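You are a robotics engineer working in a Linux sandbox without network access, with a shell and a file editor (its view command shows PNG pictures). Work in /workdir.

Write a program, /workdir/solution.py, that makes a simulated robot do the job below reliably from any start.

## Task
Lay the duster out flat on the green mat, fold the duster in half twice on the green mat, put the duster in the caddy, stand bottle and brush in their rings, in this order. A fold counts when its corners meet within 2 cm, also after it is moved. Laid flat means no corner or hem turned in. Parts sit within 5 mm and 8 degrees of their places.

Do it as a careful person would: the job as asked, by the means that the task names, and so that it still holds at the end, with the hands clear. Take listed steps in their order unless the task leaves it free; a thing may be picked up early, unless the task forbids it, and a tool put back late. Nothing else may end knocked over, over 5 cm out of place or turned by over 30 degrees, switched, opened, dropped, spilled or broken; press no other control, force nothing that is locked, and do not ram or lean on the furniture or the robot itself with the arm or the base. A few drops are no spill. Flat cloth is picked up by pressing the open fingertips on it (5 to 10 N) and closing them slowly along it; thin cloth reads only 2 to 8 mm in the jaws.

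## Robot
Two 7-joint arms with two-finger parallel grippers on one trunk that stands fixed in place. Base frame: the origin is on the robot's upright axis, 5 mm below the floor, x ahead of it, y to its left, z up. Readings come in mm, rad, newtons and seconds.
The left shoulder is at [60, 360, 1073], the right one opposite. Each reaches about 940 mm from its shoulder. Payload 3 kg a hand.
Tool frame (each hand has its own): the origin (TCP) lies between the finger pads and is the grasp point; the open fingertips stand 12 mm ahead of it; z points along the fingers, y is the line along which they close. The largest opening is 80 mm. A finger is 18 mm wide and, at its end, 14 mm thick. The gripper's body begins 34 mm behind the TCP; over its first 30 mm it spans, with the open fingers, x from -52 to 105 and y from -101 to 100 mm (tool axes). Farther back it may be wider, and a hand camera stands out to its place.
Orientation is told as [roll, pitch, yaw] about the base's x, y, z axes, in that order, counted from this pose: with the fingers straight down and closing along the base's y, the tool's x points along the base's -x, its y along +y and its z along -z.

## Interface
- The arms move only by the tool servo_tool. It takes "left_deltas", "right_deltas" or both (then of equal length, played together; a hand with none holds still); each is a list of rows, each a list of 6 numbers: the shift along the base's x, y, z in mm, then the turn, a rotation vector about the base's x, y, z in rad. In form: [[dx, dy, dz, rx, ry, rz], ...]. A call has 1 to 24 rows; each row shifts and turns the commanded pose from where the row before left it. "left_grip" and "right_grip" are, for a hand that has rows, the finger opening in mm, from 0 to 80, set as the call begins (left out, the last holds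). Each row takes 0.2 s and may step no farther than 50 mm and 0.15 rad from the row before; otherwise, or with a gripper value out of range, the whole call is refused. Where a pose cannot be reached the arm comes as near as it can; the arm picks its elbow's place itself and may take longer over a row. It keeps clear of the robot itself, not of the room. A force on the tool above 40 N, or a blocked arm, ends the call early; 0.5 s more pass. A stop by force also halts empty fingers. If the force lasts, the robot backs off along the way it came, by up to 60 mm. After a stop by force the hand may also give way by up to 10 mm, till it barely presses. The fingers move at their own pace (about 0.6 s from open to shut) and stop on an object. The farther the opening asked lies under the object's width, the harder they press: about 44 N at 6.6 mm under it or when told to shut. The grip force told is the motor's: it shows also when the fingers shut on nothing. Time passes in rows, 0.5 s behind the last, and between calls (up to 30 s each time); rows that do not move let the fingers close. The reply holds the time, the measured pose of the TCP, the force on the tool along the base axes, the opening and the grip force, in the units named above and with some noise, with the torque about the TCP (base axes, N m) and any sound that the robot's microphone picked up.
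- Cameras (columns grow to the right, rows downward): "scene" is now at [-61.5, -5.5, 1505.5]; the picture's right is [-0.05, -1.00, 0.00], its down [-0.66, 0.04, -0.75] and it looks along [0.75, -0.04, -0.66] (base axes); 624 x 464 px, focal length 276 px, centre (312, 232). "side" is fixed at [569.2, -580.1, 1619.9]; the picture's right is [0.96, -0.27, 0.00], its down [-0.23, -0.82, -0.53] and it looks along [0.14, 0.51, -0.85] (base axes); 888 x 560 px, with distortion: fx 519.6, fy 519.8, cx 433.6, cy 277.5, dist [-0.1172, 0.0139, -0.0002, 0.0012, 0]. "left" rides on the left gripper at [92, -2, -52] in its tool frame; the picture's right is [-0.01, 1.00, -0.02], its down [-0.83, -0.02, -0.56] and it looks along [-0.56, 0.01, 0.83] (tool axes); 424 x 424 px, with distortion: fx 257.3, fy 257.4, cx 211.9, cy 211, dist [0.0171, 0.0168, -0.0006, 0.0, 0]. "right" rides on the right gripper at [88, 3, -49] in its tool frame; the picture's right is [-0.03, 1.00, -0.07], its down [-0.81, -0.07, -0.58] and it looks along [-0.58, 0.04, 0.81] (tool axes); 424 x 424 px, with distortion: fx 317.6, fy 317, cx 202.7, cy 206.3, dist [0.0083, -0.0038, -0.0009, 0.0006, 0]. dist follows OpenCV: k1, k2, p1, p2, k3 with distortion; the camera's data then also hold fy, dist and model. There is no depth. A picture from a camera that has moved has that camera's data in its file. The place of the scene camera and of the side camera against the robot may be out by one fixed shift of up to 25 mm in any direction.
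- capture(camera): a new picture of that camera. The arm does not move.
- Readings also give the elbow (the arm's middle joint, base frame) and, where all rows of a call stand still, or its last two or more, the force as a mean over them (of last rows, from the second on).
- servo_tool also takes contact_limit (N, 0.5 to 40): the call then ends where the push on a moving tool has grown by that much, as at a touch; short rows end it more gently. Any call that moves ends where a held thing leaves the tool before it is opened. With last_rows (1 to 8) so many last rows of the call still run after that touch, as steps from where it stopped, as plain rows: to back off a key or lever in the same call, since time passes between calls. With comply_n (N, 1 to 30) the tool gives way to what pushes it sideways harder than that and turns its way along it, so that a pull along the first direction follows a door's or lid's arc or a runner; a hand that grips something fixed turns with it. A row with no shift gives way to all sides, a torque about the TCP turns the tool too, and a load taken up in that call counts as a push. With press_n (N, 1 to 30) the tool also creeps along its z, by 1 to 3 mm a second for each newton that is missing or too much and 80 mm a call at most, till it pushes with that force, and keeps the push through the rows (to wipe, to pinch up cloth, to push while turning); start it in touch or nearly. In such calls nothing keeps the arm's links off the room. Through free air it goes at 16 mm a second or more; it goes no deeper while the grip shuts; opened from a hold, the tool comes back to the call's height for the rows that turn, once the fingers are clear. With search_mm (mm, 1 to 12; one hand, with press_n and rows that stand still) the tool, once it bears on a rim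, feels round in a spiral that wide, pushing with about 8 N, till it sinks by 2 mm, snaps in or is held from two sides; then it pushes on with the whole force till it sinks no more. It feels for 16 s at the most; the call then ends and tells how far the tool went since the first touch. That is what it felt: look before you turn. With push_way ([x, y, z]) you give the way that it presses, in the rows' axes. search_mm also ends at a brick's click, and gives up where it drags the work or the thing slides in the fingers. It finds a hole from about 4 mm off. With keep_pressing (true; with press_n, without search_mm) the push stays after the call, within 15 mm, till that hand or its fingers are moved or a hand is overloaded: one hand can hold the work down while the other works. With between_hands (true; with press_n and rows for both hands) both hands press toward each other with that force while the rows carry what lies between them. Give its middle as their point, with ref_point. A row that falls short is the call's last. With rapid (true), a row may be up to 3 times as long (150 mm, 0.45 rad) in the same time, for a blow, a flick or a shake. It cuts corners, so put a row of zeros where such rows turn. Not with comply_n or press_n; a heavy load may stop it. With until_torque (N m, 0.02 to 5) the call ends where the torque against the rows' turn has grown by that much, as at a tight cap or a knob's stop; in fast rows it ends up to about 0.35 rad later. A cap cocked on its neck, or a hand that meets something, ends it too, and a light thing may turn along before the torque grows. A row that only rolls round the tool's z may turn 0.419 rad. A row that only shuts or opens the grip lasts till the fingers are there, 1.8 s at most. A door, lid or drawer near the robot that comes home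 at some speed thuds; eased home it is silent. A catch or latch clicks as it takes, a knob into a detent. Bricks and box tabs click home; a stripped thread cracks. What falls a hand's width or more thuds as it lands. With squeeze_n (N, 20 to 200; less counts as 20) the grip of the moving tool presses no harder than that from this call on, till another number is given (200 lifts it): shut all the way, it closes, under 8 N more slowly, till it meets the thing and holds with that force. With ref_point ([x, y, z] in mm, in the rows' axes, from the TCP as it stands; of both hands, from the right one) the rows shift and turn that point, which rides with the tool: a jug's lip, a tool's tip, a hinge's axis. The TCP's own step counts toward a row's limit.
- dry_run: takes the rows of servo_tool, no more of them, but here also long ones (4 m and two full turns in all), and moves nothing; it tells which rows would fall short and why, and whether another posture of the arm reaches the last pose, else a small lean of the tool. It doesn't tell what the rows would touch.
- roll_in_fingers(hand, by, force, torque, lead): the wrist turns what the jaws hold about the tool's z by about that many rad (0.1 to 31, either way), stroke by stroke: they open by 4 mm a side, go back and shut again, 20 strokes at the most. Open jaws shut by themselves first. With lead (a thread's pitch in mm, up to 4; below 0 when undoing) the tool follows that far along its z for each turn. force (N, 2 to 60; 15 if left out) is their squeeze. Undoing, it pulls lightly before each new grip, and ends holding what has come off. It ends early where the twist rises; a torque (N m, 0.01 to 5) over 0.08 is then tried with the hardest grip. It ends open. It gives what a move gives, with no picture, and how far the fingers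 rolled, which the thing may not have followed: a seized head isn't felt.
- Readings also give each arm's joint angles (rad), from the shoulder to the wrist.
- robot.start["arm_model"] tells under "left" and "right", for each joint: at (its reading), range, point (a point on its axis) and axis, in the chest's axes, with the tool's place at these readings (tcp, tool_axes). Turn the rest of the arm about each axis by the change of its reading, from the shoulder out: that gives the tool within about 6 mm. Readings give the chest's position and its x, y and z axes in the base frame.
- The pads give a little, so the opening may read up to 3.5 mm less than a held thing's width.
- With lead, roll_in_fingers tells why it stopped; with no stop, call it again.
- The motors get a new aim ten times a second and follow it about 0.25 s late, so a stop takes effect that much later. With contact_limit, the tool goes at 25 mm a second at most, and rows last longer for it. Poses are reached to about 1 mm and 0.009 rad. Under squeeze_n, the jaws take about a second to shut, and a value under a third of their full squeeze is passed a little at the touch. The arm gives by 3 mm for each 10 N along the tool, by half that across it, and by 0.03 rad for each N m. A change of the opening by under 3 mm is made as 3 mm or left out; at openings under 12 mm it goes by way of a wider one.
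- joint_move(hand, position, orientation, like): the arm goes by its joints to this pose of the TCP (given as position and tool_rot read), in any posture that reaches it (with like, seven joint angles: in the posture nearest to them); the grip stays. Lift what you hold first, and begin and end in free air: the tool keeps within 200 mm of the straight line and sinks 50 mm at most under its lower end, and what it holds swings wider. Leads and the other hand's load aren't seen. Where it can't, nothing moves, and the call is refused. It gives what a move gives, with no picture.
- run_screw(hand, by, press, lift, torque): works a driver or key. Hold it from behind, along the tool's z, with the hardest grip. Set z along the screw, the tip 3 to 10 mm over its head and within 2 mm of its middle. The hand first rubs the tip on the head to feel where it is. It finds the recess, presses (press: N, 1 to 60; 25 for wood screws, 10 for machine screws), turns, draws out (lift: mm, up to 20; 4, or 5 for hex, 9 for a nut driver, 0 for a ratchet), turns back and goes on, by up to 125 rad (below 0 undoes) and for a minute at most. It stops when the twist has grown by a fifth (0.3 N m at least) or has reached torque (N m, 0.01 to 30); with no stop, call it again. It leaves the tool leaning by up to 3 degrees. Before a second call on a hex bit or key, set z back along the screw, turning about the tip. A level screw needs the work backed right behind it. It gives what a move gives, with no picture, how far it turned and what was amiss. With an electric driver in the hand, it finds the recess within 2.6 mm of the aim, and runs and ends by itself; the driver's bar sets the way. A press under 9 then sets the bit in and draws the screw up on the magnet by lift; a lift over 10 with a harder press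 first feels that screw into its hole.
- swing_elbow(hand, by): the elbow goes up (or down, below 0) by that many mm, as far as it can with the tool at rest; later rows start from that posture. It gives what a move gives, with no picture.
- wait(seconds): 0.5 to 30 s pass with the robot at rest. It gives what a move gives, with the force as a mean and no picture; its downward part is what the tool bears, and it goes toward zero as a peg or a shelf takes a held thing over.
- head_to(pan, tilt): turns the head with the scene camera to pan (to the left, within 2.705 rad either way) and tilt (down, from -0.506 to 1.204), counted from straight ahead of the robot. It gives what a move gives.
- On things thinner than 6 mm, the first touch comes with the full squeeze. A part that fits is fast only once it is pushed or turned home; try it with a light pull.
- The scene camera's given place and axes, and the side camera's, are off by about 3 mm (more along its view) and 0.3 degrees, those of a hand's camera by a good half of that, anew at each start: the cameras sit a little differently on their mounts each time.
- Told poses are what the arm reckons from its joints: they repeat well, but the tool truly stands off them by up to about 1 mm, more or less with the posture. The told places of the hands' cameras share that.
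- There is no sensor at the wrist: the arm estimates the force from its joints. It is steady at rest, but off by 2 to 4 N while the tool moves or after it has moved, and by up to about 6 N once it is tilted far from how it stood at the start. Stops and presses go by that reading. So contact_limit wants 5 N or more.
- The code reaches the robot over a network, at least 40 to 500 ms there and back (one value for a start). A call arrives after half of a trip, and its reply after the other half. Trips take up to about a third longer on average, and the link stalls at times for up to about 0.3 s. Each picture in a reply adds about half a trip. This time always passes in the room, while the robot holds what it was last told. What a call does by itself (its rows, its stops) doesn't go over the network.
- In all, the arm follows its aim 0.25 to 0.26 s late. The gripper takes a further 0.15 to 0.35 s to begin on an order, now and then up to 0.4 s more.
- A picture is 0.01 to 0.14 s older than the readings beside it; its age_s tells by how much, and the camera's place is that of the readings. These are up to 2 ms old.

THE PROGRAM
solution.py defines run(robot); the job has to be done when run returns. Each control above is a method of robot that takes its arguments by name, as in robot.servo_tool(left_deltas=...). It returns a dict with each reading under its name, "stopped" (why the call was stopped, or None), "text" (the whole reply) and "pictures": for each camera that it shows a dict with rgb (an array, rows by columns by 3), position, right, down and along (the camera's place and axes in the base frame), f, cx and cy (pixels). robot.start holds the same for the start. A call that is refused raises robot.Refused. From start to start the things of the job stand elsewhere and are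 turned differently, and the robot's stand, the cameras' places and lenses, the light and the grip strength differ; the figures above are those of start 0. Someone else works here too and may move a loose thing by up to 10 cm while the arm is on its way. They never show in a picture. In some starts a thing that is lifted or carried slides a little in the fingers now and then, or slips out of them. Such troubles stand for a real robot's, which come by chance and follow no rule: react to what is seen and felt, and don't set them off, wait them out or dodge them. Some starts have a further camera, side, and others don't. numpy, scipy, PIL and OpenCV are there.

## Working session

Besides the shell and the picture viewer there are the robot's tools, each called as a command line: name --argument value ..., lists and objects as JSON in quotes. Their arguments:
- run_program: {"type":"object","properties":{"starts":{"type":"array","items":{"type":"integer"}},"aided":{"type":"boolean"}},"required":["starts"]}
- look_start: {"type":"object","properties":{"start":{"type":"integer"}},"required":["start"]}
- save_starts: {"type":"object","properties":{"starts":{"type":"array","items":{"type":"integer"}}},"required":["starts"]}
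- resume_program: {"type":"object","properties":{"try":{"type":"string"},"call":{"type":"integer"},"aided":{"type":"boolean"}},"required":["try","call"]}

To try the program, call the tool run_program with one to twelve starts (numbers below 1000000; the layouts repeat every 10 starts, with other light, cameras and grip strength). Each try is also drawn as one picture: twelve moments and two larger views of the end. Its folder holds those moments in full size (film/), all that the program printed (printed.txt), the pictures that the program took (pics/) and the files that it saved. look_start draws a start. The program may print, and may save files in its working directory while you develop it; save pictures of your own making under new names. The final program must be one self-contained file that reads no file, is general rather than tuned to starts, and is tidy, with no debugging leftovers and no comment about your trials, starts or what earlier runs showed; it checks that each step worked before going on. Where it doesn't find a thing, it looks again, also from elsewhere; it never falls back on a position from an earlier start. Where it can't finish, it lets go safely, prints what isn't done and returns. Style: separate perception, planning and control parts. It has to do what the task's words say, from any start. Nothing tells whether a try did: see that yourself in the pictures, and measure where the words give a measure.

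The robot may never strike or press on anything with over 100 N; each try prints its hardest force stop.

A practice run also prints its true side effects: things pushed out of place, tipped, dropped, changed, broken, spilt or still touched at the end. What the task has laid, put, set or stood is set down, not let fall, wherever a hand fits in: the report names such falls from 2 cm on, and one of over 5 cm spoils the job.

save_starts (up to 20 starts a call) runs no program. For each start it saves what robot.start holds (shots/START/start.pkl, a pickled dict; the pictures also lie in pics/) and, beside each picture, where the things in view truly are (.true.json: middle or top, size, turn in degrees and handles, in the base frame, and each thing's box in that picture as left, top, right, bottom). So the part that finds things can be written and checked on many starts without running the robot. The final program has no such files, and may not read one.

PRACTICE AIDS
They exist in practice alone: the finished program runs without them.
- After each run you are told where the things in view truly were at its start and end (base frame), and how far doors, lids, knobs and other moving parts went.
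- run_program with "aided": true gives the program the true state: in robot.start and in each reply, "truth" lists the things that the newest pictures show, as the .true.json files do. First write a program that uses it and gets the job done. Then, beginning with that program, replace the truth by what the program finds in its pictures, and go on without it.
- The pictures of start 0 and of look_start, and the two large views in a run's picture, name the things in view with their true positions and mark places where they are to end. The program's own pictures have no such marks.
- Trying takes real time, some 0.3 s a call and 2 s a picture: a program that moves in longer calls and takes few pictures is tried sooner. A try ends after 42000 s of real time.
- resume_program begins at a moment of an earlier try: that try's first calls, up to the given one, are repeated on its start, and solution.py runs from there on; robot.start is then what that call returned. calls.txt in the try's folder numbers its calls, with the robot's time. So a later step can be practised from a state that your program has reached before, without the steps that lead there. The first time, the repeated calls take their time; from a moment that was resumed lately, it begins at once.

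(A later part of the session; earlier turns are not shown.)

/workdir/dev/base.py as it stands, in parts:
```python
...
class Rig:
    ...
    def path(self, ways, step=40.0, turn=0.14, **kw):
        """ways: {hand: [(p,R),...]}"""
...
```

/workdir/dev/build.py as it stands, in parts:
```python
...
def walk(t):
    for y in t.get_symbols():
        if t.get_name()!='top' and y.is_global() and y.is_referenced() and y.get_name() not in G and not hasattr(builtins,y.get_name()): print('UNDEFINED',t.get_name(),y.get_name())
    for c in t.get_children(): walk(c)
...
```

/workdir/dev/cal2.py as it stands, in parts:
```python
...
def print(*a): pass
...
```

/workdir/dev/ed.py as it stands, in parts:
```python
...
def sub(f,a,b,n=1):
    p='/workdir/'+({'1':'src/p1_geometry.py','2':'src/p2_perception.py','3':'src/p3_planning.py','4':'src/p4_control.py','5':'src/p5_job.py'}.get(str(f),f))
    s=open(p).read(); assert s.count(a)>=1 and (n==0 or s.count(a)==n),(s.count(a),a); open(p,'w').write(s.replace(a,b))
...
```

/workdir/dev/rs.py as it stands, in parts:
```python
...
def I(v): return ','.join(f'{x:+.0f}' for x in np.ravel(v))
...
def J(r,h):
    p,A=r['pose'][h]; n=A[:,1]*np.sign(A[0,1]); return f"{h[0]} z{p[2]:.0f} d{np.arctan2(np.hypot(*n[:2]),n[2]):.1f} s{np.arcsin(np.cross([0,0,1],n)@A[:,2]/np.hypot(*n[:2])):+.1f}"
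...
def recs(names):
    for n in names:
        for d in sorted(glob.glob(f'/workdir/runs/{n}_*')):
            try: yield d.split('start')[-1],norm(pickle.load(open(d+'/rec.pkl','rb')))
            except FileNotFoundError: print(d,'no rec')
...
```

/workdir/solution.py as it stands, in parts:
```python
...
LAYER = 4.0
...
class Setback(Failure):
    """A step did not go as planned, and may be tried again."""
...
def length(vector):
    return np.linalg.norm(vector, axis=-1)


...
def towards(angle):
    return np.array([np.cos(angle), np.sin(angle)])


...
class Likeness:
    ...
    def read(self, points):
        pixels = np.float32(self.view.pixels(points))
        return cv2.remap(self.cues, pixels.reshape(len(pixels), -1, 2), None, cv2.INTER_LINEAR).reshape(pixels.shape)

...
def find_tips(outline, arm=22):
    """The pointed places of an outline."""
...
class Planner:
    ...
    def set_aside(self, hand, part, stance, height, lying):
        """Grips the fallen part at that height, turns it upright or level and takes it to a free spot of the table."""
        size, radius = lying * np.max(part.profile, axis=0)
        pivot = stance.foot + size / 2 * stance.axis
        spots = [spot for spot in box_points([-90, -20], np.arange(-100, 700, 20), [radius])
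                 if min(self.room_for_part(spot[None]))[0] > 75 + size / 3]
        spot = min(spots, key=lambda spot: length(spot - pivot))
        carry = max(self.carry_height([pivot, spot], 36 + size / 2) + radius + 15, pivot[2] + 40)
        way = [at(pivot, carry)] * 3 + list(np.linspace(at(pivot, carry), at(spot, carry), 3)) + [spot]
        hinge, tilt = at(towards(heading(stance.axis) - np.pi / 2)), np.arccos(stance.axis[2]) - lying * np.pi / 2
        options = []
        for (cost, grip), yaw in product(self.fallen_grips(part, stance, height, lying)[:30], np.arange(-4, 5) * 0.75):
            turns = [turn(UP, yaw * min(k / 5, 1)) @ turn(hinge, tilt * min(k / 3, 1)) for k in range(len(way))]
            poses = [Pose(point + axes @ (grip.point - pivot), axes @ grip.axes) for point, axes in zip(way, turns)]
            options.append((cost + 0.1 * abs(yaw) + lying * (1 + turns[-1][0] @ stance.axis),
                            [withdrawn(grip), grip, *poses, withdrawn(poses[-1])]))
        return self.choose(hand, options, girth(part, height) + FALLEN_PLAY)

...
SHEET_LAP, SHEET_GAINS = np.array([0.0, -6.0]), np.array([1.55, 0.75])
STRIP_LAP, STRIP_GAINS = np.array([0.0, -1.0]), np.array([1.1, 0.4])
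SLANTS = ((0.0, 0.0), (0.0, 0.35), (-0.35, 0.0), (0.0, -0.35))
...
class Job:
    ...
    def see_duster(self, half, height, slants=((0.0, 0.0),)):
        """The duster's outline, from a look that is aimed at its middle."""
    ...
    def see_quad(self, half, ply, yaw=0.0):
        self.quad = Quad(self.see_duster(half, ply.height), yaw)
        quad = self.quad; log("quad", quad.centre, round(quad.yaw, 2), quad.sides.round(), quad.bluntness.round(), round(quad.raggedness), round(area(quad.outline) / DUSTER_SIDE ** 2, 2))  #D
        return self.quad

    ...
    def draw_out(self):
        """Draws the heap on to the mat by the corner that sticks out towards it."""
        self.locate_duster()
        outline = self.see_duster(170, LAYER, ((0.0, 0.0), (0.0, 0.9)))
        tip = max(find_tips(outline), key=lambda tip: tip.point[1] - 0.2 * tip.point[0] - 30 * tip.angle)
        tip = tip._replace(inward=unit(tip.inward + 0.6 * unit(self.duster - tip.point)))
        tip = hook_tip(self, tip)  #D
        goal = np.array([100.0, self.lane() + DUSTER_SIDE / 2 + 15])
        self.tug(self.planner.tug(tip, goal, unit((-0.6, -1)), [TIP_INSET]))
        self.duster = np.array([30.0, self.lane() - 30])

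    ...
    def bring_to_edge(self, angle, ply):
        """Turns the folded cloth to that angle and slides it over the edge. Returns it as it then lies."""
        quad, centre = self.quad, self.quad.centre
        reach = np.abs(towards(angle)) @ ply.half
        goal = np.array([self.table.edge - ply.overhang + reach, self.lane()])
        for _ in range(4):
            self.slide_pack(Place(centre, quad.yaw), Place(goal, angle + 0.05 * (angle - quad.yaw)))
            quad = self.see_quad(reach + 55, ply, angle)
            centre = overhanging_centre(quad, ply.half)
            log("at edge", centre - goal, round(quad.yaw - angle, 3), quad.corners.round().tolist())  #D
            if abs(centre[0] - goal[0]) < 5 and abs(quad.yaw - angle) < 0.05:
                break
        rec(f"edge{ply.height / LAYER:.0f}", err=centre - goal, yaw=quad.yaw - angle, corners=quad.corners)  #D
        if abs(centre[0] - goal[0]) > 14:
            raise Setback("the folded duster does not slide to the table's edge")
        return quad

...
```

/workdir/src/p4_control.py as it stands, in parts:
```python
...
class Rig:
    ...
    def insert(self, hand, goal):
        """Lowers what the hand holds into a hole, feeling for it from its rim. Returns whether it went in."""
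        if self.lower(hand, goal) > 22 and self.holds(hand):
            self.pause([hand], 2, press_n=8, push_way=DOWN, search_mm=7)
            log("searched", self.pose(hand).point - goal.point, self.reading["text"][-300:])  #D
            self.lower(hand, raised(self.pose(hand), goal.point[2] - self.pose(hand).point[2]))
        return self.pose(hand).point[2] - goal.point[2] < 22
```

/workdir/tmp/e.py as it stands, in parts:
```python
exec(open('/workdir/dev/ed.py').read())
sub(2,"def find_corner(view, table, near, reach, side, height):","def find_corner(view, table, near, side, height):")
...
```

```bash
cd /workdir && cat dev/build.py dev/ed.py dev/x1.py && python - <<'E'
exec(open('/workdir/dev/ed.py').read())
sub(5,"STRIP_LAP, STRIP_GAINS = np.array([0.0, -1.0]), np.array([1.1, 0.4])","STRIP_LAP, STRIP_GAINS = np.array([-2.0, -1.0]), np.array([1.0, 0.4])")
E
python dev/build.py final; awk 'length>120{print FILENAME": "FNR": "length}' solution.py; wc solution.py; python - <<'E'
import ast,collections,re
src=open('/workdir/solution.py').read(); t=ast.parse(src)
c=collections.Counter(re.findall(r'\w+',src))
names=set()
for n in ast.walk(t):
    if isinstance(n,(ast.FunctionDef,ast.ClassDef)): names.add(n.name)
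    if isinstance(n,ast.Name) and isinstance(n.ctx,ast.Store): names.add(n.id)
    if isinstance(n,ast.Attribute) and isinstance(n.ctx,ast.Store): names.add(n.attr)
    if isinstance(n,ast.alias): names.add(n.asname or n.name)
print([n for n in names if c[n]<2])
for f in ast.walk(t):
    if isinstance(f,ast.FunctionDef):
        st={n.id for n in ast.walk(f) if isinstance(n,ast.Name) and isinstance(n.ctx,ast.Store)}|{a.arg for a in f.args.args}
        ld={n.id for n in ast.walk(f) if isinstance(n,ast.Name) and isinstance(n.ctx,ast.Load)}
        if st-ld-{'_','self'}: print(f.name,st-ld-{'_','self'})
E
```

```text
import sys,glob,re
src="".join(open(f).read().rstrip()+"\n\n\n" for f in sorted(glob.glob('/workdir/src/p*.py'))).rstrip()+"\n"
if sys.argv[1:]==['final']:
    src="".join(l for l in src.splitlines(True) if not l.rstrip().endswith('#D'))
else:
    src+=open('/workdir/dev/tail.py').read()+"".join(open(f).read() for f in sys.argv[1:])
compile(src,'solution.py','exec'); open('/workdir/solution.py','w').write(src); print(len(src.splitlines()),'lines')

import ast,builtins,symtable
G={}; import os; os.chdir('/workdir/tmp'); exec(compile(src,'solution.py','exec'),G)
def walk(t):
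    for y in t.get_symbols():
        if t.get_name()!='top' and y.is_global() and y.is_referenced() and y.get_name() not in G and not hasattr(builtins,y.get_name()): print('UNDEFINED',t.get_name(),y.get_name())
    for c in t.get_children(): walk(c)
walk(symtable.symtable(src,'s','exec'))
tree=ast.parse(src); attrs={}
for c in [n for n in tree.body if isinstance(n,ast.ClassDef)]:
    attrs[c.name]=set(dir(G[c.name]))|{n.attr for n in ast.walk(c) if isinstance(n,ast.Attribute) and isinstance(n.ctx,ast.Store)}
for c in tree.body:
    for n in ast.walk(c):
        if isinstance(n,ast.Attribute):
            o=ast.unparse(n.value).split('.')[-1]; k={'rig':'Rig','planner':'Planner','job':'Job','chart':'Chart','quad':'Quad','self':getattr(c,'name',None)}.get(o)
            if k in attrs and n.attr not in attrs[k] and k!='_Spy': print('NO ATTR',n.lineno,ast.unparse(n))
import re
def sub(f,a,b,n=1):
    p='/workdir/'+({'1':'src/p1_geometry.py','2':'src/p2_perception.py','3':'src/p3_planning.py','4':'src/p4_control.py','5':'src/p5_job.py'}.get(str(f),f))
    s=open(p).read(); assert s.count(a)>=1 and (n==0 or s.count(a)==n),(s.count(a),a); open(p,'w').write(s.replace(a,b))
def put(f,name,text,after=None):
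    """replace def `name` (or insert after def `after`)"""
    p='/workdir/'+{'1':'src/p1_geometry.py','2':'src/p2_perception.py','3':'src/p3_planning.py','4':'src/p4_control.py','5':'src/p5_job.py'}[str(f)]
    L=open(p).read().rstrip().split('\n'); key=after or name
    hits=[i for i,l in enumerate(L) if re.match(rf'\s{{0,4}}(def|class) {key}\b',l)]; assert len(hits)==1,(key,hits)
    i=hits[0]; ind=len(L[i])-len(L[i].lstrip()); j=i+1
    while j<len(L) and (not L[j].strip() or len(L[j])-len(L[j].lstrip())>ind): j+=1
    k=j
    while not L[k-1].strip(): k-=1
    new=text.strip('\n').split('\n')
    if after: L[k:k]=['']*(1 if ind else 2)+new
    elif text.strip(): L[i:k]=new
    else: L[i:j]=[] if j==len(L) or len(L[j])-len(L[j].lstrip())==ind else ['']
    open(p,'w').write('\n'.join(L).rstrip()+'\n')
PEEK = False
def peek(job, hands): tell("peek")
def hook_tip(job, tip):
    C = own(); log("tip error", tip.point - C[2, :2], tip.inward, tip.angle)
    return tip
1803 lines
 1803 10513 90843 solution.py
['__call__']
```

```bash
cd /workdir && python - <<'E'
exec(open('/workdir/dev/ed.py').read())
sub(5,"""        outline = self.see_duster(170, LAYER, ((0.0, 0.0), (0.0, 0.9)))
        tip = max(find_tips(outline), key=""","""        tips = find_tips(self.see_duster(170, LAYER, ((0.0, 0.0), (0.0, 0.9))))
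        if not tips:
            raise Setback("no corner of the duster shows")
        tip = max(tips, key=""")
sub(5,"""        quad, centre = self.quad, self.quad.centre
        reach = np.abs(towards(angle)) @ ply.half
""","""        quad = self.see_quad(length(ply.half) + 30, ply, self.quad.yaw)
        centre, reach = quad.centre, np.abs(towards(angle)) @ ply.half
""")
sub(3,"""        spot = min(spots, key=lambda spot: length(spot - pivot))
""","""        if not spots:
            raise Setback(f"there is no free spot for the {part.name}")
        spot = min(spots, key=lambda spot: length(spot - pivot))
""")
E
python dev/build.py final; sed -n '/^def run/,$p' solution.py
```

```text
1807 lines
def run(robot):
    job = Job(robot)
    tasks = [
        ("lay the duster out flat", [job.survey, job.locate_caddy, job.draw_out, job.spread], 3),
        ("fold it twice", [job.fold_once, job.fold_twice], 3),
        ("put it in the caddy", [job.stow], 3),
    ] + [(f"stand the {part.name} in its ring", [partial(job.stand_part, part)], 3) for part in PARTS]
    try:
        while tasks:
            _, steps, tries = tasks[0]
            for step in steps:
                job.persist(step, tries)
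            tasks.pop(0)
    except Failure as failure:
        print(f"Not done, as {failure}: {', '.join(name for name, _, _ in tasks)}.")
    finally:
        job.let_go()
        for hand in HANDS:
            with suppress(Setback):
                job.park(hand)
```

run_program --starts '[200,201,202,203,204,205,206,207,208,209]'

```text
start 200: the program ran to its end; ended at 612 s after 247 calls; force stops 1, the hardest at 40 N; side effects: none; picture: runs/054_start200/film.png
truly, at the start (base frame, mm): duster middle [757.0, -393.0, 763.0], its own corners [[747.0, -414.0, 747.0], [868.0, -434.0, 748.0], [732.0, -291.0, 749.0], [609.0, -460.0, 749.0]], 36% lying open; green mat top [772.0, -140.0, 745.0], turned -85.0 degrees; caddy top [666.0, 158.0, 749.0], turned -84.0 degrees; caddy middle [706.0, 162.0, 765.0], turned -84.0 degrees; shelf cleaner bottle middle [794.0, 369.0, 816.0], turned -98.0 degrees; round shelf brush middle [667.0, 312.0, 793.0], turned -75.0 degrees
truly, at the end (base frame, mm): duster middle [664.0, 157.0, 762.0], its own corners [[594.0, 72.0, 760.0], [599.0, 76.0, 752.0], [602.0, 76.0, 771.0], [593.0, 76.0, 767.0]], 25% lying open; green mat top [772.0, -140.0, 745.0], turned -85.0 degrees; caddy top [666.0, 158.0, 749.0], turned -84.0 degrees; caddy middle [706.0, 162.0, 765.0], turned -84.0 degrees; shelf cleaner bottle middle [804.0, 221.0, 820.0], turned -109.0 degrees; round shelf brush middle [814.0, 122.0, 797.0], turned -82.0 degrees
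truly, parts that move: ceiling light switch turns from -7 (shut) to 7 (open) degrees: 7 at the start, 7 to 7 on the way, 7 at the end; shelf light switch turns from -7 (shut) to 7 (open) degrees: 7 at the start, 7 to 7 on the way, 7 at the end

start 201: the program ran to its end; ended at 579 s after 253 calls; force stops 0; side effects: none; picture: runs/054_start201/film.png
truly, at the start (base frame, mm): duster middle [824.0, -272.0, 763.0], its own corners [[815.0, -294.0, 745.0], [937.0, -311.0, 745.0], [765.0, -173.0, 747.0], [689.0, -323.0, 748.0]], 32% lying open; green mat top [754.0, 8.0, 742.0], turned -80.0 degrees; caddy top [721.0, 304.0, 746.0], turned -60.0 degrees; caddy middle [756.0, 324.0, 762.0], turned -60.0 degrees; shelf cleaner bottle middle [732.0, 487.0, 813.0], turned -61.0 degrees; round shelf brush middle [619.0, 444.0, 790.0], turned -88.0 degrees
truly, at the end (base frame, mm): duster middle [775.0, 327.0, 760.0], its own corners [[745.0, 221.0, 758.0], [753.0, 224.0, 749.0], [752.0, 230.0, 768.0], [744.0, 225.0, 764.0]], 26% lying open; green mat top [754.0, 8.0, 742.0], turned -80.0 degrees; caddy top [776.0, 328.0, 746.0], turned -60.0 degrees; caddy middle [811.0, 348.0, 762.0], turned -60.0 degrees; shelf cleaner bottle middle [874.0, 442.0, 817.0], turned -89.0 degrees; round shelf brush middle [923.0, 356.0, 794.0], turned -76.0 degrees; ceiling light switch middle [768.0, -605.0, 1145.0], turned to 7.0 degrees (shut -7.0, open 7.0)
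truly, parts that move: ceiling light switch turns from -7 (shut) to 7 (open) degrees: 7 at the start, 7 to 7 on the way, 7 at the end

start 202: the program ran to its end; ended at 555 s after 253 calls; force stops 0; side effects: none; picture: runs/054_start202/film.png
truly, at the start (base frame, mm): duster middle [795.0, -375.0, 764.0], its own corners [[777.0, -391.0, 747.0], [872.0, -480.0, 748.0], [825.0, -267.0, 749.0], [646.0, -338.0, 750.0]], 34% lying open; green mat top [766.0, -156.0, 745.0], turned -94.0 degrees; caddy top [714.0, 167.0, 749.0], turned -95.0 degrees; caddy middle [754.0, 163.0, 765.0], turned -95.0 degrees; shelf cleaner bottle middle [860.0, 314.0, 816.0], turned -81.0 degrees; round shelf brush middle [728.0, 339.0, 793.0], turned -88.0 degrees
truly, at the end (base frame, mm): duster middle [709.0, 166.0, 763.0], its own corners [[623.0, 103.0, 763.0], [629.0, 94.0, 752.0], [637.0, 95.0, 771.0], [623.0, 100.0, 770.0]], 26% lying open; green mat top [766.0, -156.0, 745.0], turned -94.0 degrees; caddy top [714.0, 167.0, 749.0], turned -95.0 degrees; caddy middle [754.0, 163.0, 765.0], turned -95.0 degrees; shelf cleaner bottle middle [862.0, 203.0, 820.0], turned -88.0 degrees; round shelf brush middle [851.0, 104.0, 797.0], turned -106.0 degrees; shelf light switch middle [598.0, -751.0, 1148.0], turned to 7.0 degrees (shut -7.0, open 7.0); ceiling light switch middle [625.0, -753.0, 1148.0], turned to 7.0 degrees (shut -7.0, open 7.0)
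truly, parts that move: shelf light switch turns from -7 (shut) to 7 (open) degrees: 7 at the start, 7 to 7 on the way, 7 at the end; ceiling light switch turns from -7 (shut) to 7 (open) degrees: 7 at the start, 7 to 7 on the way, 7 at the end

start 203: the program ran to its end; ended at 349 s after 168 calls; force stops 0; side effects: none; picture: runs/054_start203/film.png
truly, at the start (base frame, mm): duster middle [597.0, -685.0, 766.0], its own corners [[579.0, -695.0, 751.0], [664.0, -781.0, 749.0], [639.0, -544.0, 752.0], [443.0, -654.0, 751.0]], 34% lying open; green mat top [666.0, -400.0, 747.0], turned -98.0 degrees; caddy top [678.0, -126.0, 751.0], turned -76.0 degrees; caddy middle [716.0, -116.0, 767.0], turned -76.0 degrees; shelf cleaner bottle middle [786.0, 93.0, 818.0], turned -71.0 degrees; round shelf brush middle [681.0, 102.0, 795.0], turned -79.0 degrees
truly, at the end (base frame, mm): duster middle [584.0, -439.0, 749.0], its own corners [[409.0, -571.0, 740.0], [715.0, -618.0, 750.0], [762.0, -306.0, 753.0], [451.0, -260.0, 740.0]], 100% lying open; green mat top [666.0, -400.0, 747.0], turned -98.0 degrees; caddy top [678.0, -126.0, 751.0], turned -76.0 degrees; caddy middle [716.0, -116.0, 767.0], turned -76.0 degrees; shelf cleaner bottle middle [786.0, 93.0, 818.0], turned -71.0 degrees; round shelf brush middle [681.0, 102.0, 795.0], turned -79.0 degrees
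truly, parts that move: ceiling light switch turns from -7 (shut) to 7 (open) degrees: 7 at the start, 7 to 7 on the way, 7 at the end; shelf light switch turns from -7 (shut) to 7 (open) degrees: 7 at the start, 7 to 7 on the way, 7 at the end
Not done, as the robot refused a move (it found no way there; nothing moved): fold it twice, put it in the caddy, stand the bottle in its ring, stand the brush in its ring.

start 204: the program ran to its end; ended at 535 s after 256 calls; force stops 0; side effects: none; picture: runs/054_start204/film.png
truly, at the start (base frame, mm): duster middle [687.0, -403.0, 756.0], its own corners [[671.0, -418.0, 742.0], [751.0, -511.0, 742.0], [724.0, -240.0, 744.0], [542.0, -360.0, 743.0]], 42% lying open; green mat top [748.0, -194.0, 739.0], turned -96.0 degrees; caddy top [718.0, 86.0, 743.0], turned -72.0 degrees; caddy middle [756.0, 99.0, 759.0], turned -72.0 degrees; shelf cleaner bottle middle [854.0, 301.0, 810.0], turned -112.0 degrees; round shelf brush middle [746.0, 310.0, 787.0], turned -135.0 degrees
truly, at the end (base frame, mm): duster middle [711.0, 87.0, 756.0], its own corners [[657.0, -3.0, 755.0], [665.0, -9.0, 746.0], [670.0, -5.0, 764.0], [659.0, -4.0, 762.0]], 26% lying open; green mat top [748.0, -194.0, 739.0], turned -96.0 degrees; caddy top [718.0, 86.0, 743.0], turned -72.0 degrees; caddy middle [756.0, 99.0, 759.0], turned -72.0 degrees; shelf cleaner bottle middle [837.0, 178.0, 814.0], turned -121.0 degrees; round shelf brush middle [869.0, 81.0, 791.0], turned -120.0 degrees

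start 205: the program ran to its end; ended at 630 s after 296 calls; force stops 0; side effects: none; picture: runs/054_start205/film.png
truly, at the start (base frame, mm): duster middle [831.0, -394.0, 756.0], its own corners [[811.0, -406.0, 739.0], [896.0, -488.0, 739.0], [843.0, -273.0, 741.0], [685.0, -361.0, 741.0]], 33% lying open; green mat top [770.0, -208.0, 736.0], turned -89.0 degrees; caddy top [757.0, 81.0, 740.0], turned -79.0 degrees; caddy middle [796.0, 88.0, 756.0], turned -79.0 degrees; shelf cleaner bottle middle [813.0, 277.0, 807.0], turned -110.0 degrees; round shelf brush middle [689.0, 264.0, 784.0], turned -75.0 degrees
truly, at the end (base frame, mm): duster middle [755.0, 77.0, 753.0], its own corners [[688.0, -4.0, 749.0], [697.0, -18.0, 743.0], [704.0, 0.0, 762.0], [693.0, -7.0, 758.0]], 25% lying open; green mat top [770.0, -208.0, 736.0], turned -89.0 degrees; caddy top [757.0, 80.0, 740.0], turned -79.0 degrees; caddy middle [796.0, 88.0, 756.0], turned -79.0 degrees; shelf cleaner bottle middle [887.0, 155.0, 811.0], turned -118.0 degrees; round shelf brush middle [905.0, 58.0, 788.0], turned -74.0 degrees
truly, parts that move: ceiling light switch turns from -7 (shut) to 7 (open) degrees: 7 at the start, 7 to 7 on the way, 7 at the end

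start 206: the program ran to its end; ended at 666 s after 305 calls; force stops 0; side effects: none; picture: runs/054_start206/film.png
truly, at the start (base frame, mm): duster middle [766.0, -407.0, 751.0], its own corners [[746.0, -419.0, 734.0], [843.0, -494.0, 734.0], [769.0, -278.0, 735.0], [605.0, -402.0, 736.0]], 34% lying open; green mat top [775.0, -153.0, 731.0], turned -90.0 degrees; caddy top [710.0, 172.0, 735.0], turned -90.0 degrees; caddy middle [750.0, 172.0, 751.0], turned -90.0 degrees; shelf cleaner bottle middle [845.0, 347.0, 802.0], turned -115.0 degrees; round shelf brush middle [703.0, 339.0, 779.0], turned -67.0 degrees
truly, at the end (base frame, mm): duster middle [709.0, 167.0, 748.0], its own corners [[630.0, 95.0, 746.0], [639.0, 89.0, 738.0], [637.0, 97.0, 757.0], [630.0, 94.0, 753.0]], 25% lying open; green mat top [775.0, -153.0, 731.0], turned -90.0 degrees; caddy top [710.0, 172.0, 735.0], turned -90.0 degrees; caddy middle [750.0, 172.0, 751.0], turned -90.0 degrees; shelf cleaner bottle middle [854.0, 220.0, 806.0], turned -124.0 degrees; round shelf brush middle [853.0, 120.0, 783.0], turned -85.0 degrees; shelf light switch middle [650.0, -758.0, 1134.0], turned to 7.0 degrees (shut -7.0, open 7.0)
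truly, parts that move: shelf light switch turns from -7 (shut) to 7 (open) degrees: 7 at the start, 7 to 7 on the way, 7 at the end; ceiling light switch turns from -7 (shut) to 7 (open) degrees: 7 at the start, 7 to 7 on the way, 7 at the end

start 207: the program ran to its end; ended at 558 s after 253 calls; force stops 0; side effects: none; picture: runs/054_start207/film.png
truly, at the start (base frame, mm): duster middle [817.0, -388.0, 759.0], its own corners [[807.0, -412.0, 742.0], [927.0, -447.0, 742.0], [790.0, -278.0, 744.0], [664.0, -430.0, 744.0]], 35% lying open; green mat top [762.0, -110.0, 740.0], turned -84.0 degrees; caddy top [655.0, 175.0, 743.0], turned -81.0 degrees; caddy middle [694.0, 181.0, 759.0], turned -81.0 degrees; shelf cleaner bottle middle [783.0, 353.0, 810.0], turned -99.0 degrees; round shelf brush middle [634.0, 378.0, 787.0], turned -112.0 degrees
truly, at the end (base frame, mm): duster middle [649.0, 171.0, 758.0], its own corners [[583.0, 86.0, 754.0], [582.0, 86.0, 746.0], [602.0, 92.0, 764.0], [589.0, 90.0, 761.0]], 24% lying open; green mat top [762.0, -110.0, 740.0], turned -84.0 degrees; caddy top [655.0, 175.0, 743.0], turned -81.0 degrees; caddy middle [694.0, 181.0, 759.0], turned -81.0 degrees; shelf cleaner bottle middle [788.0, 245.0, 814.0], turned -107.0 degrees; round shelf brush middle [803.0, 146.0, 791.0], turned -124.0 degrees; shelf light switch middle [700.0, -725.0, 1142.0], turned to 7.0 degrees (shut -7.0, open 7.0)
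truly, parts that move: shelf light switch turns from -7 (shut) to 7 (open) degrees: 7 at the start, 7 to 7 on the way, 7 at the end; ceiling light switch turns from -7 (shut) to 7 (open) degrees: 7 at the start, 7 to 7 on the way, 7 at the end

start 208: the program ran to its end; ended at 588 s after 238 calls; force stops 0; side effects: none; picture: runs/054_start208/film.png
truly, at the start (base frame, mm): duster middle [813.0, -329.0, 762.0], its own corners [[803.0, -354.0, 745.0], [920.0, -368.0, 745.0], [783.0, -220.0, 746.0], [662.0, -387.0, 747.0]], 35% lying open; green mat top [752.0, -72.0, 742.0], turned -85.0 degrees; caddy top [723.0, 235.0, 746.0], turned -83.0 degrees; caddy middle [763.0, 240.0, 762.0], turned -83.0 degrees; shelf cleaner bottle middle [771.0, 434.0, 813.0], turned -61.0 degrees; round shelf brush middle [642.0, 387.0, 790.0], turned -78.0 degrees
truly, at the end (base frame, mm): duster middle [730.0, 241.0, 760.0], its own corners [[657.0, 160.0, 755.0], [666.0, 157.0, 749.0], [670.0, 166.0, 767.0], [665.0, 160.0, 763.0]], 24% lying open; green mat top [752.0, -72.0, 742.0], turned -85.0 degrees; caddy top [723.0, 235.0, 746.0], turned -83.0 degrees; caddy middle [763.0, 240.0, 762.0], turned -83.0 degrees; shelf cleaner bottle middle [859.0, 302.0, 817.0], turned -71.0 degrees; round shelf brush middle [871.0, 203.0, 794.0], turned -94.0 degrees; shelf light switch middle [682.0, -686.0, 1145.0], turned to 7.0 degrees (shut -7.0, open 7.0); ceiling light switch middle [709.0, -684.0, 1145.0], turned to 7.0 degrees (shut -7.0, open 7.0)
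truly, parts that move: shelf light switch turns from -7 (shut) to 7 (open) degrees: 7 at the start, 7 to 7 on the way, 7 at the end; ceiling light switch turns from -7 (shut) to 7 (open) degrees: 7 at the start, 7 to 7 on the way, 7 at the end

start 209: the program ran to its end; ended at 552 s after 228 calls; force stops 0; side effects: none; picture: runs/054_start209/film.png
truly, at the start (base frame, mm): duster middle [689.0, -484.0, 767.0], its own corners [[679.0, -502.0, 752.0], [801.0, -534.0, 752.0], [644.0, -389.0, 752.0], [542.0, -527.0, 754.0]], 34% lying open; green mat top [719.0, -251.0, 749.0], turned -100.0 degrees; caddy top [740.0, 66.0, 753.0], turned -107.0 degrees; caddy middle [778.0, 54.0, 769.0], turned -107.0 degrees; shelf cleaner bottle middle [866.0, 224.0, 820.0], turned -104.0 degrees; round shelf brush middle [769.0, 231.0, 797.0], turned -86.0 degrees
truly, at the end (base frame, mm): duster middle [740.0, 64.0, 767.0], its own corners [[644.0, 14.0, 769.0], [651.0, 3.0, 756.0], [649.0, 20.0, 780.0], [646.0, 22.0, 775.0]], 26% lying open; green mat top [719.0, -251.0, 749.0], turned -100.0 degrees; caddy top [740.0, 66.0, 753.0], turned -107.0 degrees; caddy middle [778.0, 54.0, 769.0], turned -107.0 degrees; shelf cleaner bottle middle [891.0, 71.0, 824.0], turned -117.0 degrees; round shelf brush middle [860.0, -25.0, 801.0], turned -99.0 degrees; shelf light switch middle [492.0, -825.0, 1152.0], turned to 7.0 degrees (shut -7.0, open 7.0); ceiling light switch middle [519.0, -830.0, 1152.0], turned to 7.0 degrees (shut -7.0, open 7.0)
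truly, parts that move: shelf light switch turns from -7 (shut) to 7 (open) degrees: 7 at the start, 7 to 7 on the way, 7 at the end; ceiling light switch turns from -7 (shut) to 7 (open) degrees: 7 at the start, 7 to 7 on the way, 7 at the end
```

```bash
cd /workdir && cat dev/rs.py; cat > dev/reg.py <<'E'
import sys; sys.path.insert(0,'/workdir/dev')
from rs import *
for s,r in recs(sys.argv[1:]):
    if 'fold2' not in r: continue
    S0,M,E,F=(r[x] for x in ('scoop2','miss2','release2','fold2')); p=E['pose']['right'][0]
    top=lambda q:q['C'][[2,3]].mean(0); bot=lambda q:q['C'][[0,1]].mean(0)
    print(s,J(E,'right')[2:],'look: top-p',I(top(M)-M['pose']['right'][0]),' rel: bot-p',I((bot(E)-p)[0]),'top-p',I(top(E)-p),'gap',I((top(E)-bot(E))[0]),'fall',I((top(F)-top(E))[:2]),'final',I((top(F)-bot(F))[:2]))
E
python dev/reg.py 050 051 052 053; tail -22 runs/054_start203/calls.txt | cut -c1-200
```

```text
import sys,glob,pickle,numpy as np
from scipy.spatial.distance import cdist
np.set_printoptions(precision=1,suppress=True,linewidth=200,legacy='1.25')
def I(v): return ','.join(f'{x:+.0f}' for x in np.ravel(v))
def stk(r):
    C=r['C']; d=C.mean(0)-r['centre']; a=np.arctan2(d[1],d[0])-np.pi/4; c,s=np.cos(a),np.sin(a)
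    return (C-C[1])@np.array([[c,-s,0],[s,c,0],[0,0,1]])
def S(r):
    D=stk(r); return ' '.join(I(D[i,:2]) for i in (0,3,2))+f" ={cdist(D[:,:2],D[:,:2]).max():.0f}/{cdist(D,D).max():.0f}"
def J(r,h):
    p,A=r['pose'][h]; n=A[:,1]*np.sign(A[0,1]); return f"{h[0]} z{p[2]:.0f} d{np.arctan2(np.hypot(*n[:2]),n[2]):.1f} s{np.arcsin(np.cross([0,0,1],n)@A[:,2]/np.hypot(*n[:2])):+.1f}"
def norm(R):
    if 'flat' in R:
        C=R['flat']['C'][:,:2]; o=[int((C@d).argmax()) for d in ((-1,-1),(1,-1),(1,1),(-1,1))]
        for r in R.values():
            if r.get('C') is not None: r['C']=r['C'][o]
    return R
def recs(names):
    for n in names:
        for d in sorted(glob.glob(f'/workdir/runs/{n}_*')):
            try: yield d.split('start')[-1],norm(pickle.load(open(d+'/rec.pkl','rb')))
            except FileNotFoundError: print(d,'no rec')
if __name__=='__main__':
    R=list(recs([a for a in sys.argv[1:] if a[0]!='-'])); Q='-q' in sys.argv; P=(lambda *a:None) if Q else print
    print('fold1'); T=[]
    for s,r in R:
        if 'fold1' not in r: print(s,'-'); continue
        o=[]; row=[]
        for k,(h,n,f) in enumerate((('right',0,1),('left',3,2))):
            p=r['release1']['pose'][h][0]; C=r['fold1']['C']; row+=[*(C[n]-C[f])]
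            o.append(f"{J(r['release1'],h)} hem{r['miss1']['hems'][k]:.0f} miss {I(r['miss1']['misses'][k])} l{r['release1']['C'][n,2]-p[2]:.0f} t-x {C[n,0]-p[0]:.0f} gap {I(C[n]-C[f])}")
        P(s,' | '.join(o)); T.append(row)
    print('mean',np.mean(T,0),'sd',np.std(T,0)); print('fold2'); T=[]
    for s,r in R:
        if 'fold2' not in r: print(s,'-'); continue
        h=r['release2']['hands'][0]; p=r['release2']['pose'][h][0]; C=r['fold2']['C']; T.append(stk(r['fold2'])[[0,3,2],:2].ravel())
        P(s,J(r['release2'],h),f"w{r['scoop2']['w'][h]} err{I(r['edge2']['err'][0])} yaw{r['edge2']['yaw']:+.2f} miss",I(r['miss2']['misses'][0]),'held',I(r['release2']['C'][3]-p),I(r['release2']['C'][2]-p),'t-x',I((C[3]-p)[:2]),'|',S(r['fold2']))
    print('mean',np.mean(T,0),'sd',np.std(T,0)); print('stow'); T=[]; U=[]
    for s,r in R:
        if 'bay' not in r: print(s,'-'); continue
        h=r['release4']['hands'][0]; T.append(stk(r['bay'])[[0,3,2],:2].ravel()); U.append(T[-1]-stk(r['fold2'])[[0,3,2],:2].ravel())
        P(s,J(r['release4'],h),f"w{r['scoop4']['w'][h]} edge",S(r['edge4']),'| bay',S(r['bay']),'off',I(r['bay']['off']),f"{r['bay']['yaw']:+.2f}")
    print('mean',np.mean(T,0),'sd',np.std(T,0)); print('change',np.mean(U,0),'sd',np.std(U,0))
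130 z41 d1.7 s-0.2 look: top-p -4,+55,+12  rel: bot-p +35 top-p +13,+54,+9 gap -22 fall +23,+1 final -0,+5
131 z42 d1.7 s-0.2 look: top-p -10,+52,+7  rel: bot-p +31 top-p +1,+54,+7 gap -30 fall +30,+3 final -1,+4
132 z42 d1.9 s-0.2 look: top-p +2,+60,+1  rel: bot-p +24 top-p +11,+59,-6 gap -13 fall +7,+2 final -6,+7
133 z42 d1.9 s-0.2 look: top-p +0,+58,+9  rel: bot-p +24 top-p +11,+57,+3 gap -13 fall +12,+0 final -1,+5
134 z43 d1.9 s-0.2 look: top-p +2,+55,-1  rel: bot-p +22 top-p +14,+54,-7 gap -8 fall +10,+0 final +2,-1
135 z43 d1.9 s-0.2 look: top-p +1,+53,+8  rel: bot-p +16 top-p +8,+54,+5 gap -8 fall +11,+3 final +3,+7
136 z46 d1.9 s-0.2 look: top-p -20,+50,+1  rel: bot-p +11 top-p -4,+52,+2 gap -15 fall +30,+5 final +15,-1
137 z42 d1.7 s-0.2 look: top-p +5,+53,+6  rel: bot-p +26 top-p +14,+50,+4 gap -12 fall +15,+3 final +2,-2
138 z42 d1.7 s-0.2 look: top-p -1,+54,+8  rel: bot-p +21 top-p +5,+54,+5 gap -16 fall +22,+0 final +6,+0
139 z43 d1.9 s-0.2 look: top-p -4,+54,+2  rel: bot-p +14 top-p +2,+56,-2 gap -12 fall +16,+3 final +4,+4
140 z41 d1.7 s-0.2 look: top-p +7,+57,-4  rel: bot-p +21 top-p +18,+53,-10 gap -3 fall +6,+0 final +3,-12
141 z41 d1.5 s-0.2 look: top-p +11,+52,+7  rel: bot-p +31 top-p +14,+52,+6 gap -17 fall +19,+2 final +1,+10
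142 z42 d1.9 s-0.2 look: top-p -7,+52,+9  rel: bot-p +19 top-p +3,+52,+9 gap -16 fall +19,+4 final +3,+4
143 z42 d1.9 s-0.2 look: top-p -2,+51,+1  rel: bot-p +13 top-p +10,+50,-4 gap -3 fall +12,+1 final +8,-7
144 z43 d1.9 s-0.2 look: top-p +8,+51,+9  rel: bot-p +20 top-p +12,+51,+4 gap -7 fall +11,+2 final +2,+2
146 z42 d1.9 s-0.2 look: top-p -13,+53,+13  rel: bot-p +31 top-p +3,+55,+13 gap -28 fall +27,+5 final -1,+6
147 z42 d1.7 s-0.2 look: top-p -8,+55,+6  rel: bot-p +25 top-p +5,+56,+4 gap -20 fall +21,+0 final +1,+6
148 z43 d1.7 s-0.2 look: top-p +2,+52,+5  rel: bot-p +26 top-p +7,+52,+3 gap -18 fall +17,+4 final -2,+4
149 z41 d1.9 s-0.2 look: top-p +2,+51,+6  rel: bot-p +20 top-p +12,+49,+1 gap -8 fall +15,-2 final +6,-11
150 z42 d1.9 s-0.2 look: top-p +4,+54,+1  rel: bot-p +24 top-p +9,+53,-3 gap -15 fall +13,-0 final -3,-4
151 z43 d1.7 s-0.2 look: top-p +8,+45,+4  rel: bot-p +21 top-p +11,+44,+4 gap -10 fall +23,-1 final +13,-22
152 z41 d1.9 s-0.2 look: top-p +10,+54,+10  rel: bot-p +24 top-p +14,+54,+5 gap -10 fall +12,+2 final +0,-2
153 z40 d1.9 s-0.2 look: top-p -5,+52,+7  rel: bot-p +14 top-p +1,+53,+6 gap -13 fall +23,+4 final +10,-6
154 z42 d1.9 s-0.2 look: top-p +7,+57,+18  rel: bot-p +21 top-p +20,+54,+13 gap -1 fall +18,+1 final +16,-6
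155 z42 d1.9 s-0.2 look: top-p +15,+54,+4  rel: bot-p +19 top-p +18,+52,-4 gap -1 fall +8,-2 final +7,-7
156 z42 d1.9 s-0.2 look: top-p +15,+56,+5  rel: bot-p +15 top-p +19,+54,-2 gap +4 fall +7,+0 final +12,-8
157 z43 d1.9 s-0.2 look: top-p +9,+45,+18  rel: bot-p +23 top-p +13,+46,+14 gap -10 fall +22,+7 final +12,-2
158 z42 d1.7 s-0.2 look: top-p +9,+57,+8  rel: bot-p +28 top-p +14,+57,+5 gap -14 fall +15,-0 final -0,-1
159 z43 d1.9 s-0.2 look: top-p +13,+53,+12  rel: bot-p +21 top-p +18,+54,+6 gap -3 fall +12,-0 final +10,-2
160 z42 d1.9 s-0.2 look: top-p -9,+51,+10  rel: bot-p +15 top-p +4,+52,+8 gap -11 fall +18,+4 final +8,-3
161 z41 d1.5 s-0.2 look: top-p +2,+55,+14  rel: bot-p +41 top-p +12,+52,+15 gap -29 fall +38,-2 final +8,+0
162 z41 d1.9 s-0.2 look: top-p -2,+61,+6  rel: bot-p +18 top-p +10,+61,-0 gap -7 fall +10,+1 final +2,+11
163 z42 d1.9 s-0.2 look: top-p -6,+55,+9  rel: bot-p +11 top-p +12,+53,+4 gap +1 fall +20,+2 final +22,+5
164 z42 d1.9 s-0.2 look: top-p +8,+58,+12  rel: bot-p +22 top-p +20,+58,+2 gap -2 fall +9,+3 final +6,+4
165 z43 d1.9 s-0.2 look: top-p -8,+55,+4  rel: bot-p +23 top-p +8,+55,+1 gap -15 fall +16,+2 final +1,+0
166 z41 d1.9 s-0.2 look: top-p -9,+52,+9  rel: bot-p +35 top-p +8,+53,+5 gap -26 fall +26,+4 final -2,+4
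167 z42 d1.7 s-0.2 look: top-p -18,+52,+4  rel: bot-p +30 top-p +5,+52,+2 gap -25 fall +25,+1 final -1,+4
168 z43 d1.7 s-0.2 look: top-p +18,+46,+18  rel: bot-p +32 top-p +23,+45,+14 gap -9 fall +20,+6 final +10,-6
169 z41 d1.9 s-0.2 look: top-p -20,+53,+5  rel: bot-p +21 top-p +3,+52,+3 gap -17 fall +22,+1 final +5,-1
144 304.1 s servo_tool
145 306.0 s servo_tool
146 307.6 s servo_tool
147 308.8 s servo_tool
148 309.9 s servo_tool
149 311.3 s servo_tool
150 316.1 s servo_tool
151 318.7 s servo_tool
152 318.8 s capture
153 323.7 s servo_tool
154 328.7 s servo_tool
155 330.1 s servo_tool
156 331.3 s servo_tool
157 332.5 s servo_tool
158 333.7 s servo_tool
159 335.9 s servo_tool
160 337.1 s servo_tool
161 338.2 s servo_tool
162 339.4 s servo_tool
163 340.6 s servo_tool
164 345.2 s servo_tool
165 348.8 s servo_tool
```

View /workdir/runs/054_start203/film.png

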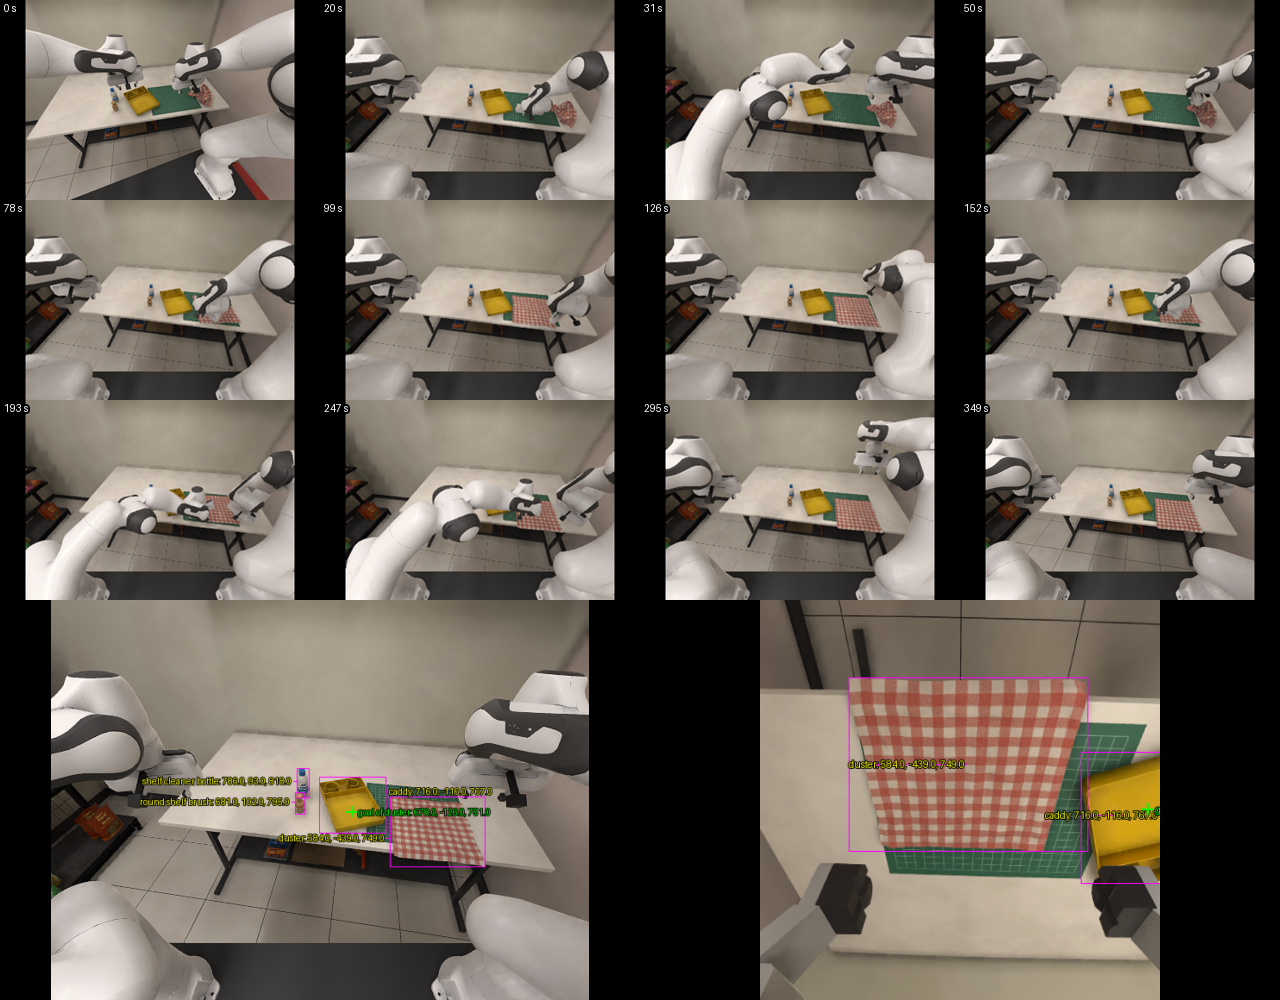

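```bash
cd /workdir && cp solution.py tmp/final_054.py && grep -n -i "joint\|refus\|capture" runs/054_start203/calls.txt | tail -20; cat dev/x10.py dev/x3.py; python dev/build.py dev/x1.py dev/x10.py
```

```text
18:18 26.4 s capture
20:20 31.4 s capture
23:23 37.9 s capture
25:25 41.5 s capture
27:27 44.3 s capture
36:36 66.3 s capture
44:44 81.7 s capture
52:52 95.6 s capture
60:60 109.1 s capture
68:68 123.5 s capture
76:76 135.9 s capture
84:84 148.7 s capture
92:92 163.4 s capture
100:100 178.0 s capture
102:102 183.5 s capture
112:112 206.5 s capture
122:122 238.1 s capture
132:132 262.1 s capture
142:142 295.2 s capture
152:152 318.8 s capture
def hook_task(job, left): return left == 2
def hook_task(job, left): return True
1945 lines
```

run_program --starts '[203]' --aided true

```text
start 203: the program ran to its end; ended at 326 s after 160 calls; force stops 0; side effects: none; picture: runs/055_start203/film.png
truly, at the start (base frame, mm): duster middle [597.0, -685.0, 766.0], its own corners [[579.0, -695.0, 751.0], [664.0, -781.0, 749.0], [639.0, -544.0, 752.0], [443.0, -654.0, 751.0]], 34% lying open; green mat top [666.0, -400.0, 747.0], turned -98.0 degrees; caddy top [678.0, -126.0, 751.0], turned -76.0 degrees; caddy middle [716.0, -116.0, 767.0], turned -76.0 degrees; shelf cleaner bottle middle [786.0, 93.0, 818.0], turned -71.0 degrees; round shelf brush middle [681.0, 102.0, 795.0], turned -79.0 degrees
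truly, at the end (base frame, mm): duster middle [586.0, -438.0, 749.0], its own corners [[408.0, -570.0, 742.0], [713.0, -617.0, 750.0], [756.0, -305.0, 752.0], [452.0, -261.0, 741.0]], 98% lying open; green mat top [666.0, -400.0, 747.0], turned -98.0 degrees; caddy top [678.0, -126.0, 751.0], turned -76.0 degrees; caddy middle [716.0, -116.0, 767.0], turned -76.0 degrees; shelf cleaner bottle middle [786.0, 93.0, 818.0], turned -71.0 degrees; round shelf brush middle [681.0, 102.0, 795.0], turned -79.0 degrees
truly, parts that move: ceiling light switch turns from -7 (shut) to 7 (open) degrees: 7 at the start, 7 to 7 on the way, 7 at the end; shelf light switch turns from -7 (shut) to 7 (open) degrees: 7 at the start, 7 to 7 on the way, 7 at the end
Not done, as the robot refused a move (it found no way there; nothing moved): fold it twice, put it in the caddy, stand the bottle in its ring, stand the brush in its ring.
```

```bash
cd /workdir && tail -22 runs/055_start203/log.txt | cut -c1-230; echo; grep -h "posture" runs/05[0-3]*/log.txt runs/04*/log.txt | wc -l;  grep "posture" runs/05[0-3]*/log.txt runs/04[5-9]*/log.txt | cut -c1-200 | tail -20
```

```text
[ 203/163.6] quad [-17.6 -47.2] 0.05 [320. 316. 315. 314.] [1. 7. 4. 6.] 8 0.99
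[ 216/177.0] pressed 10 [-1.2, -2.1]
[ 230/187.2]   TRUE v12 [[-227, -207, -5], [82, -209, 3], [80, 105, 5], [-227, 106, -3]] open 0.98 top 9
[ 230/187.2] hems [-23. -26.] [-0.5 -4.5]
[ 236/197.1] posture left [ 1.4  0.8 -0.4  1.7 -1.4  0.3  0.7] [ 2.1  1.3 -1.   1.7  1.   0.1 -1.1] [-0.  -0.3  1.5] False
[ 237/198.6] SETBACK the robot refused a move (it found no way there; nothing moved)
[ 253/217.8]   TRUE v13 [[-227, -207, -5], [82, -209, 3], [80, 105, 5], [-227, 106, -3]] open 0.98 top 9
[ 253/217.8] quad [-70.5 -46.8] 0.0 [315. 313. 318. 318.] [ 3.  7. 23.  9.] 19 0.98
[ 266/231.3] pressed 10 [-1.4, -2.3]
[ 277/241.3]   TRUE v14 [[-227, -207, -5], [81, -209, 3], [78, 107, 5], [-229, 105, -5]] open 0.99 top 9
[ 277/241.3] hems [-26.3 -27. ] [-1.6 -6.5]
[ 283/251.3] posture left [ 1.8  0.9 -0.8  1.8 -0.7  0.1  0.3] [ 2.1  1.3 -1.   1.7  1.   0.1 -1.1] [ 0.2 -0.3  1.1] False
[ 284/252.7] SETBACK the robot refused a move (it found no way there; nothing moved)
[ 301/272.1]   TRUE v15 [[-227, -207, -5], [81, -209, 3], [78, 107, 5], [-229, 105, -5]] open 0.99 top 9
[ 301/272.1] quad [-70.9 -47.5] 0.0 [313. 314. 318. 317.] [ 3.  7. 26.  8.] 20 0.97
[ 312/284.4] pressed 10 [-1.6, -2.0]
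[ 323/294.4]   TRUE v16 [[-228, -207, -5], [81, -208, 3], [77, 107, 5], [-230, 105, -6]] open 0.98 top 9
[ 323/294.4] hems [-23.8 -26.2] [-0.5 -3.5]
[ 329/304.3] posture left [ 1.8  1.  -0.9  1.8 -0.6  0.   0.2] [ 2.1  1.3 -1.   1.7  1.   0.1 -1.1] [ 0.5 -1.   0.9] False
[ 330/305.7] SETBACK the robot refused a move (it found no way there; nothing moved)
[ 333/311.6] FAILURE the robot refused a move (it found no way there; nothing moved)
[ 342/325.6] END calls 157

23
```

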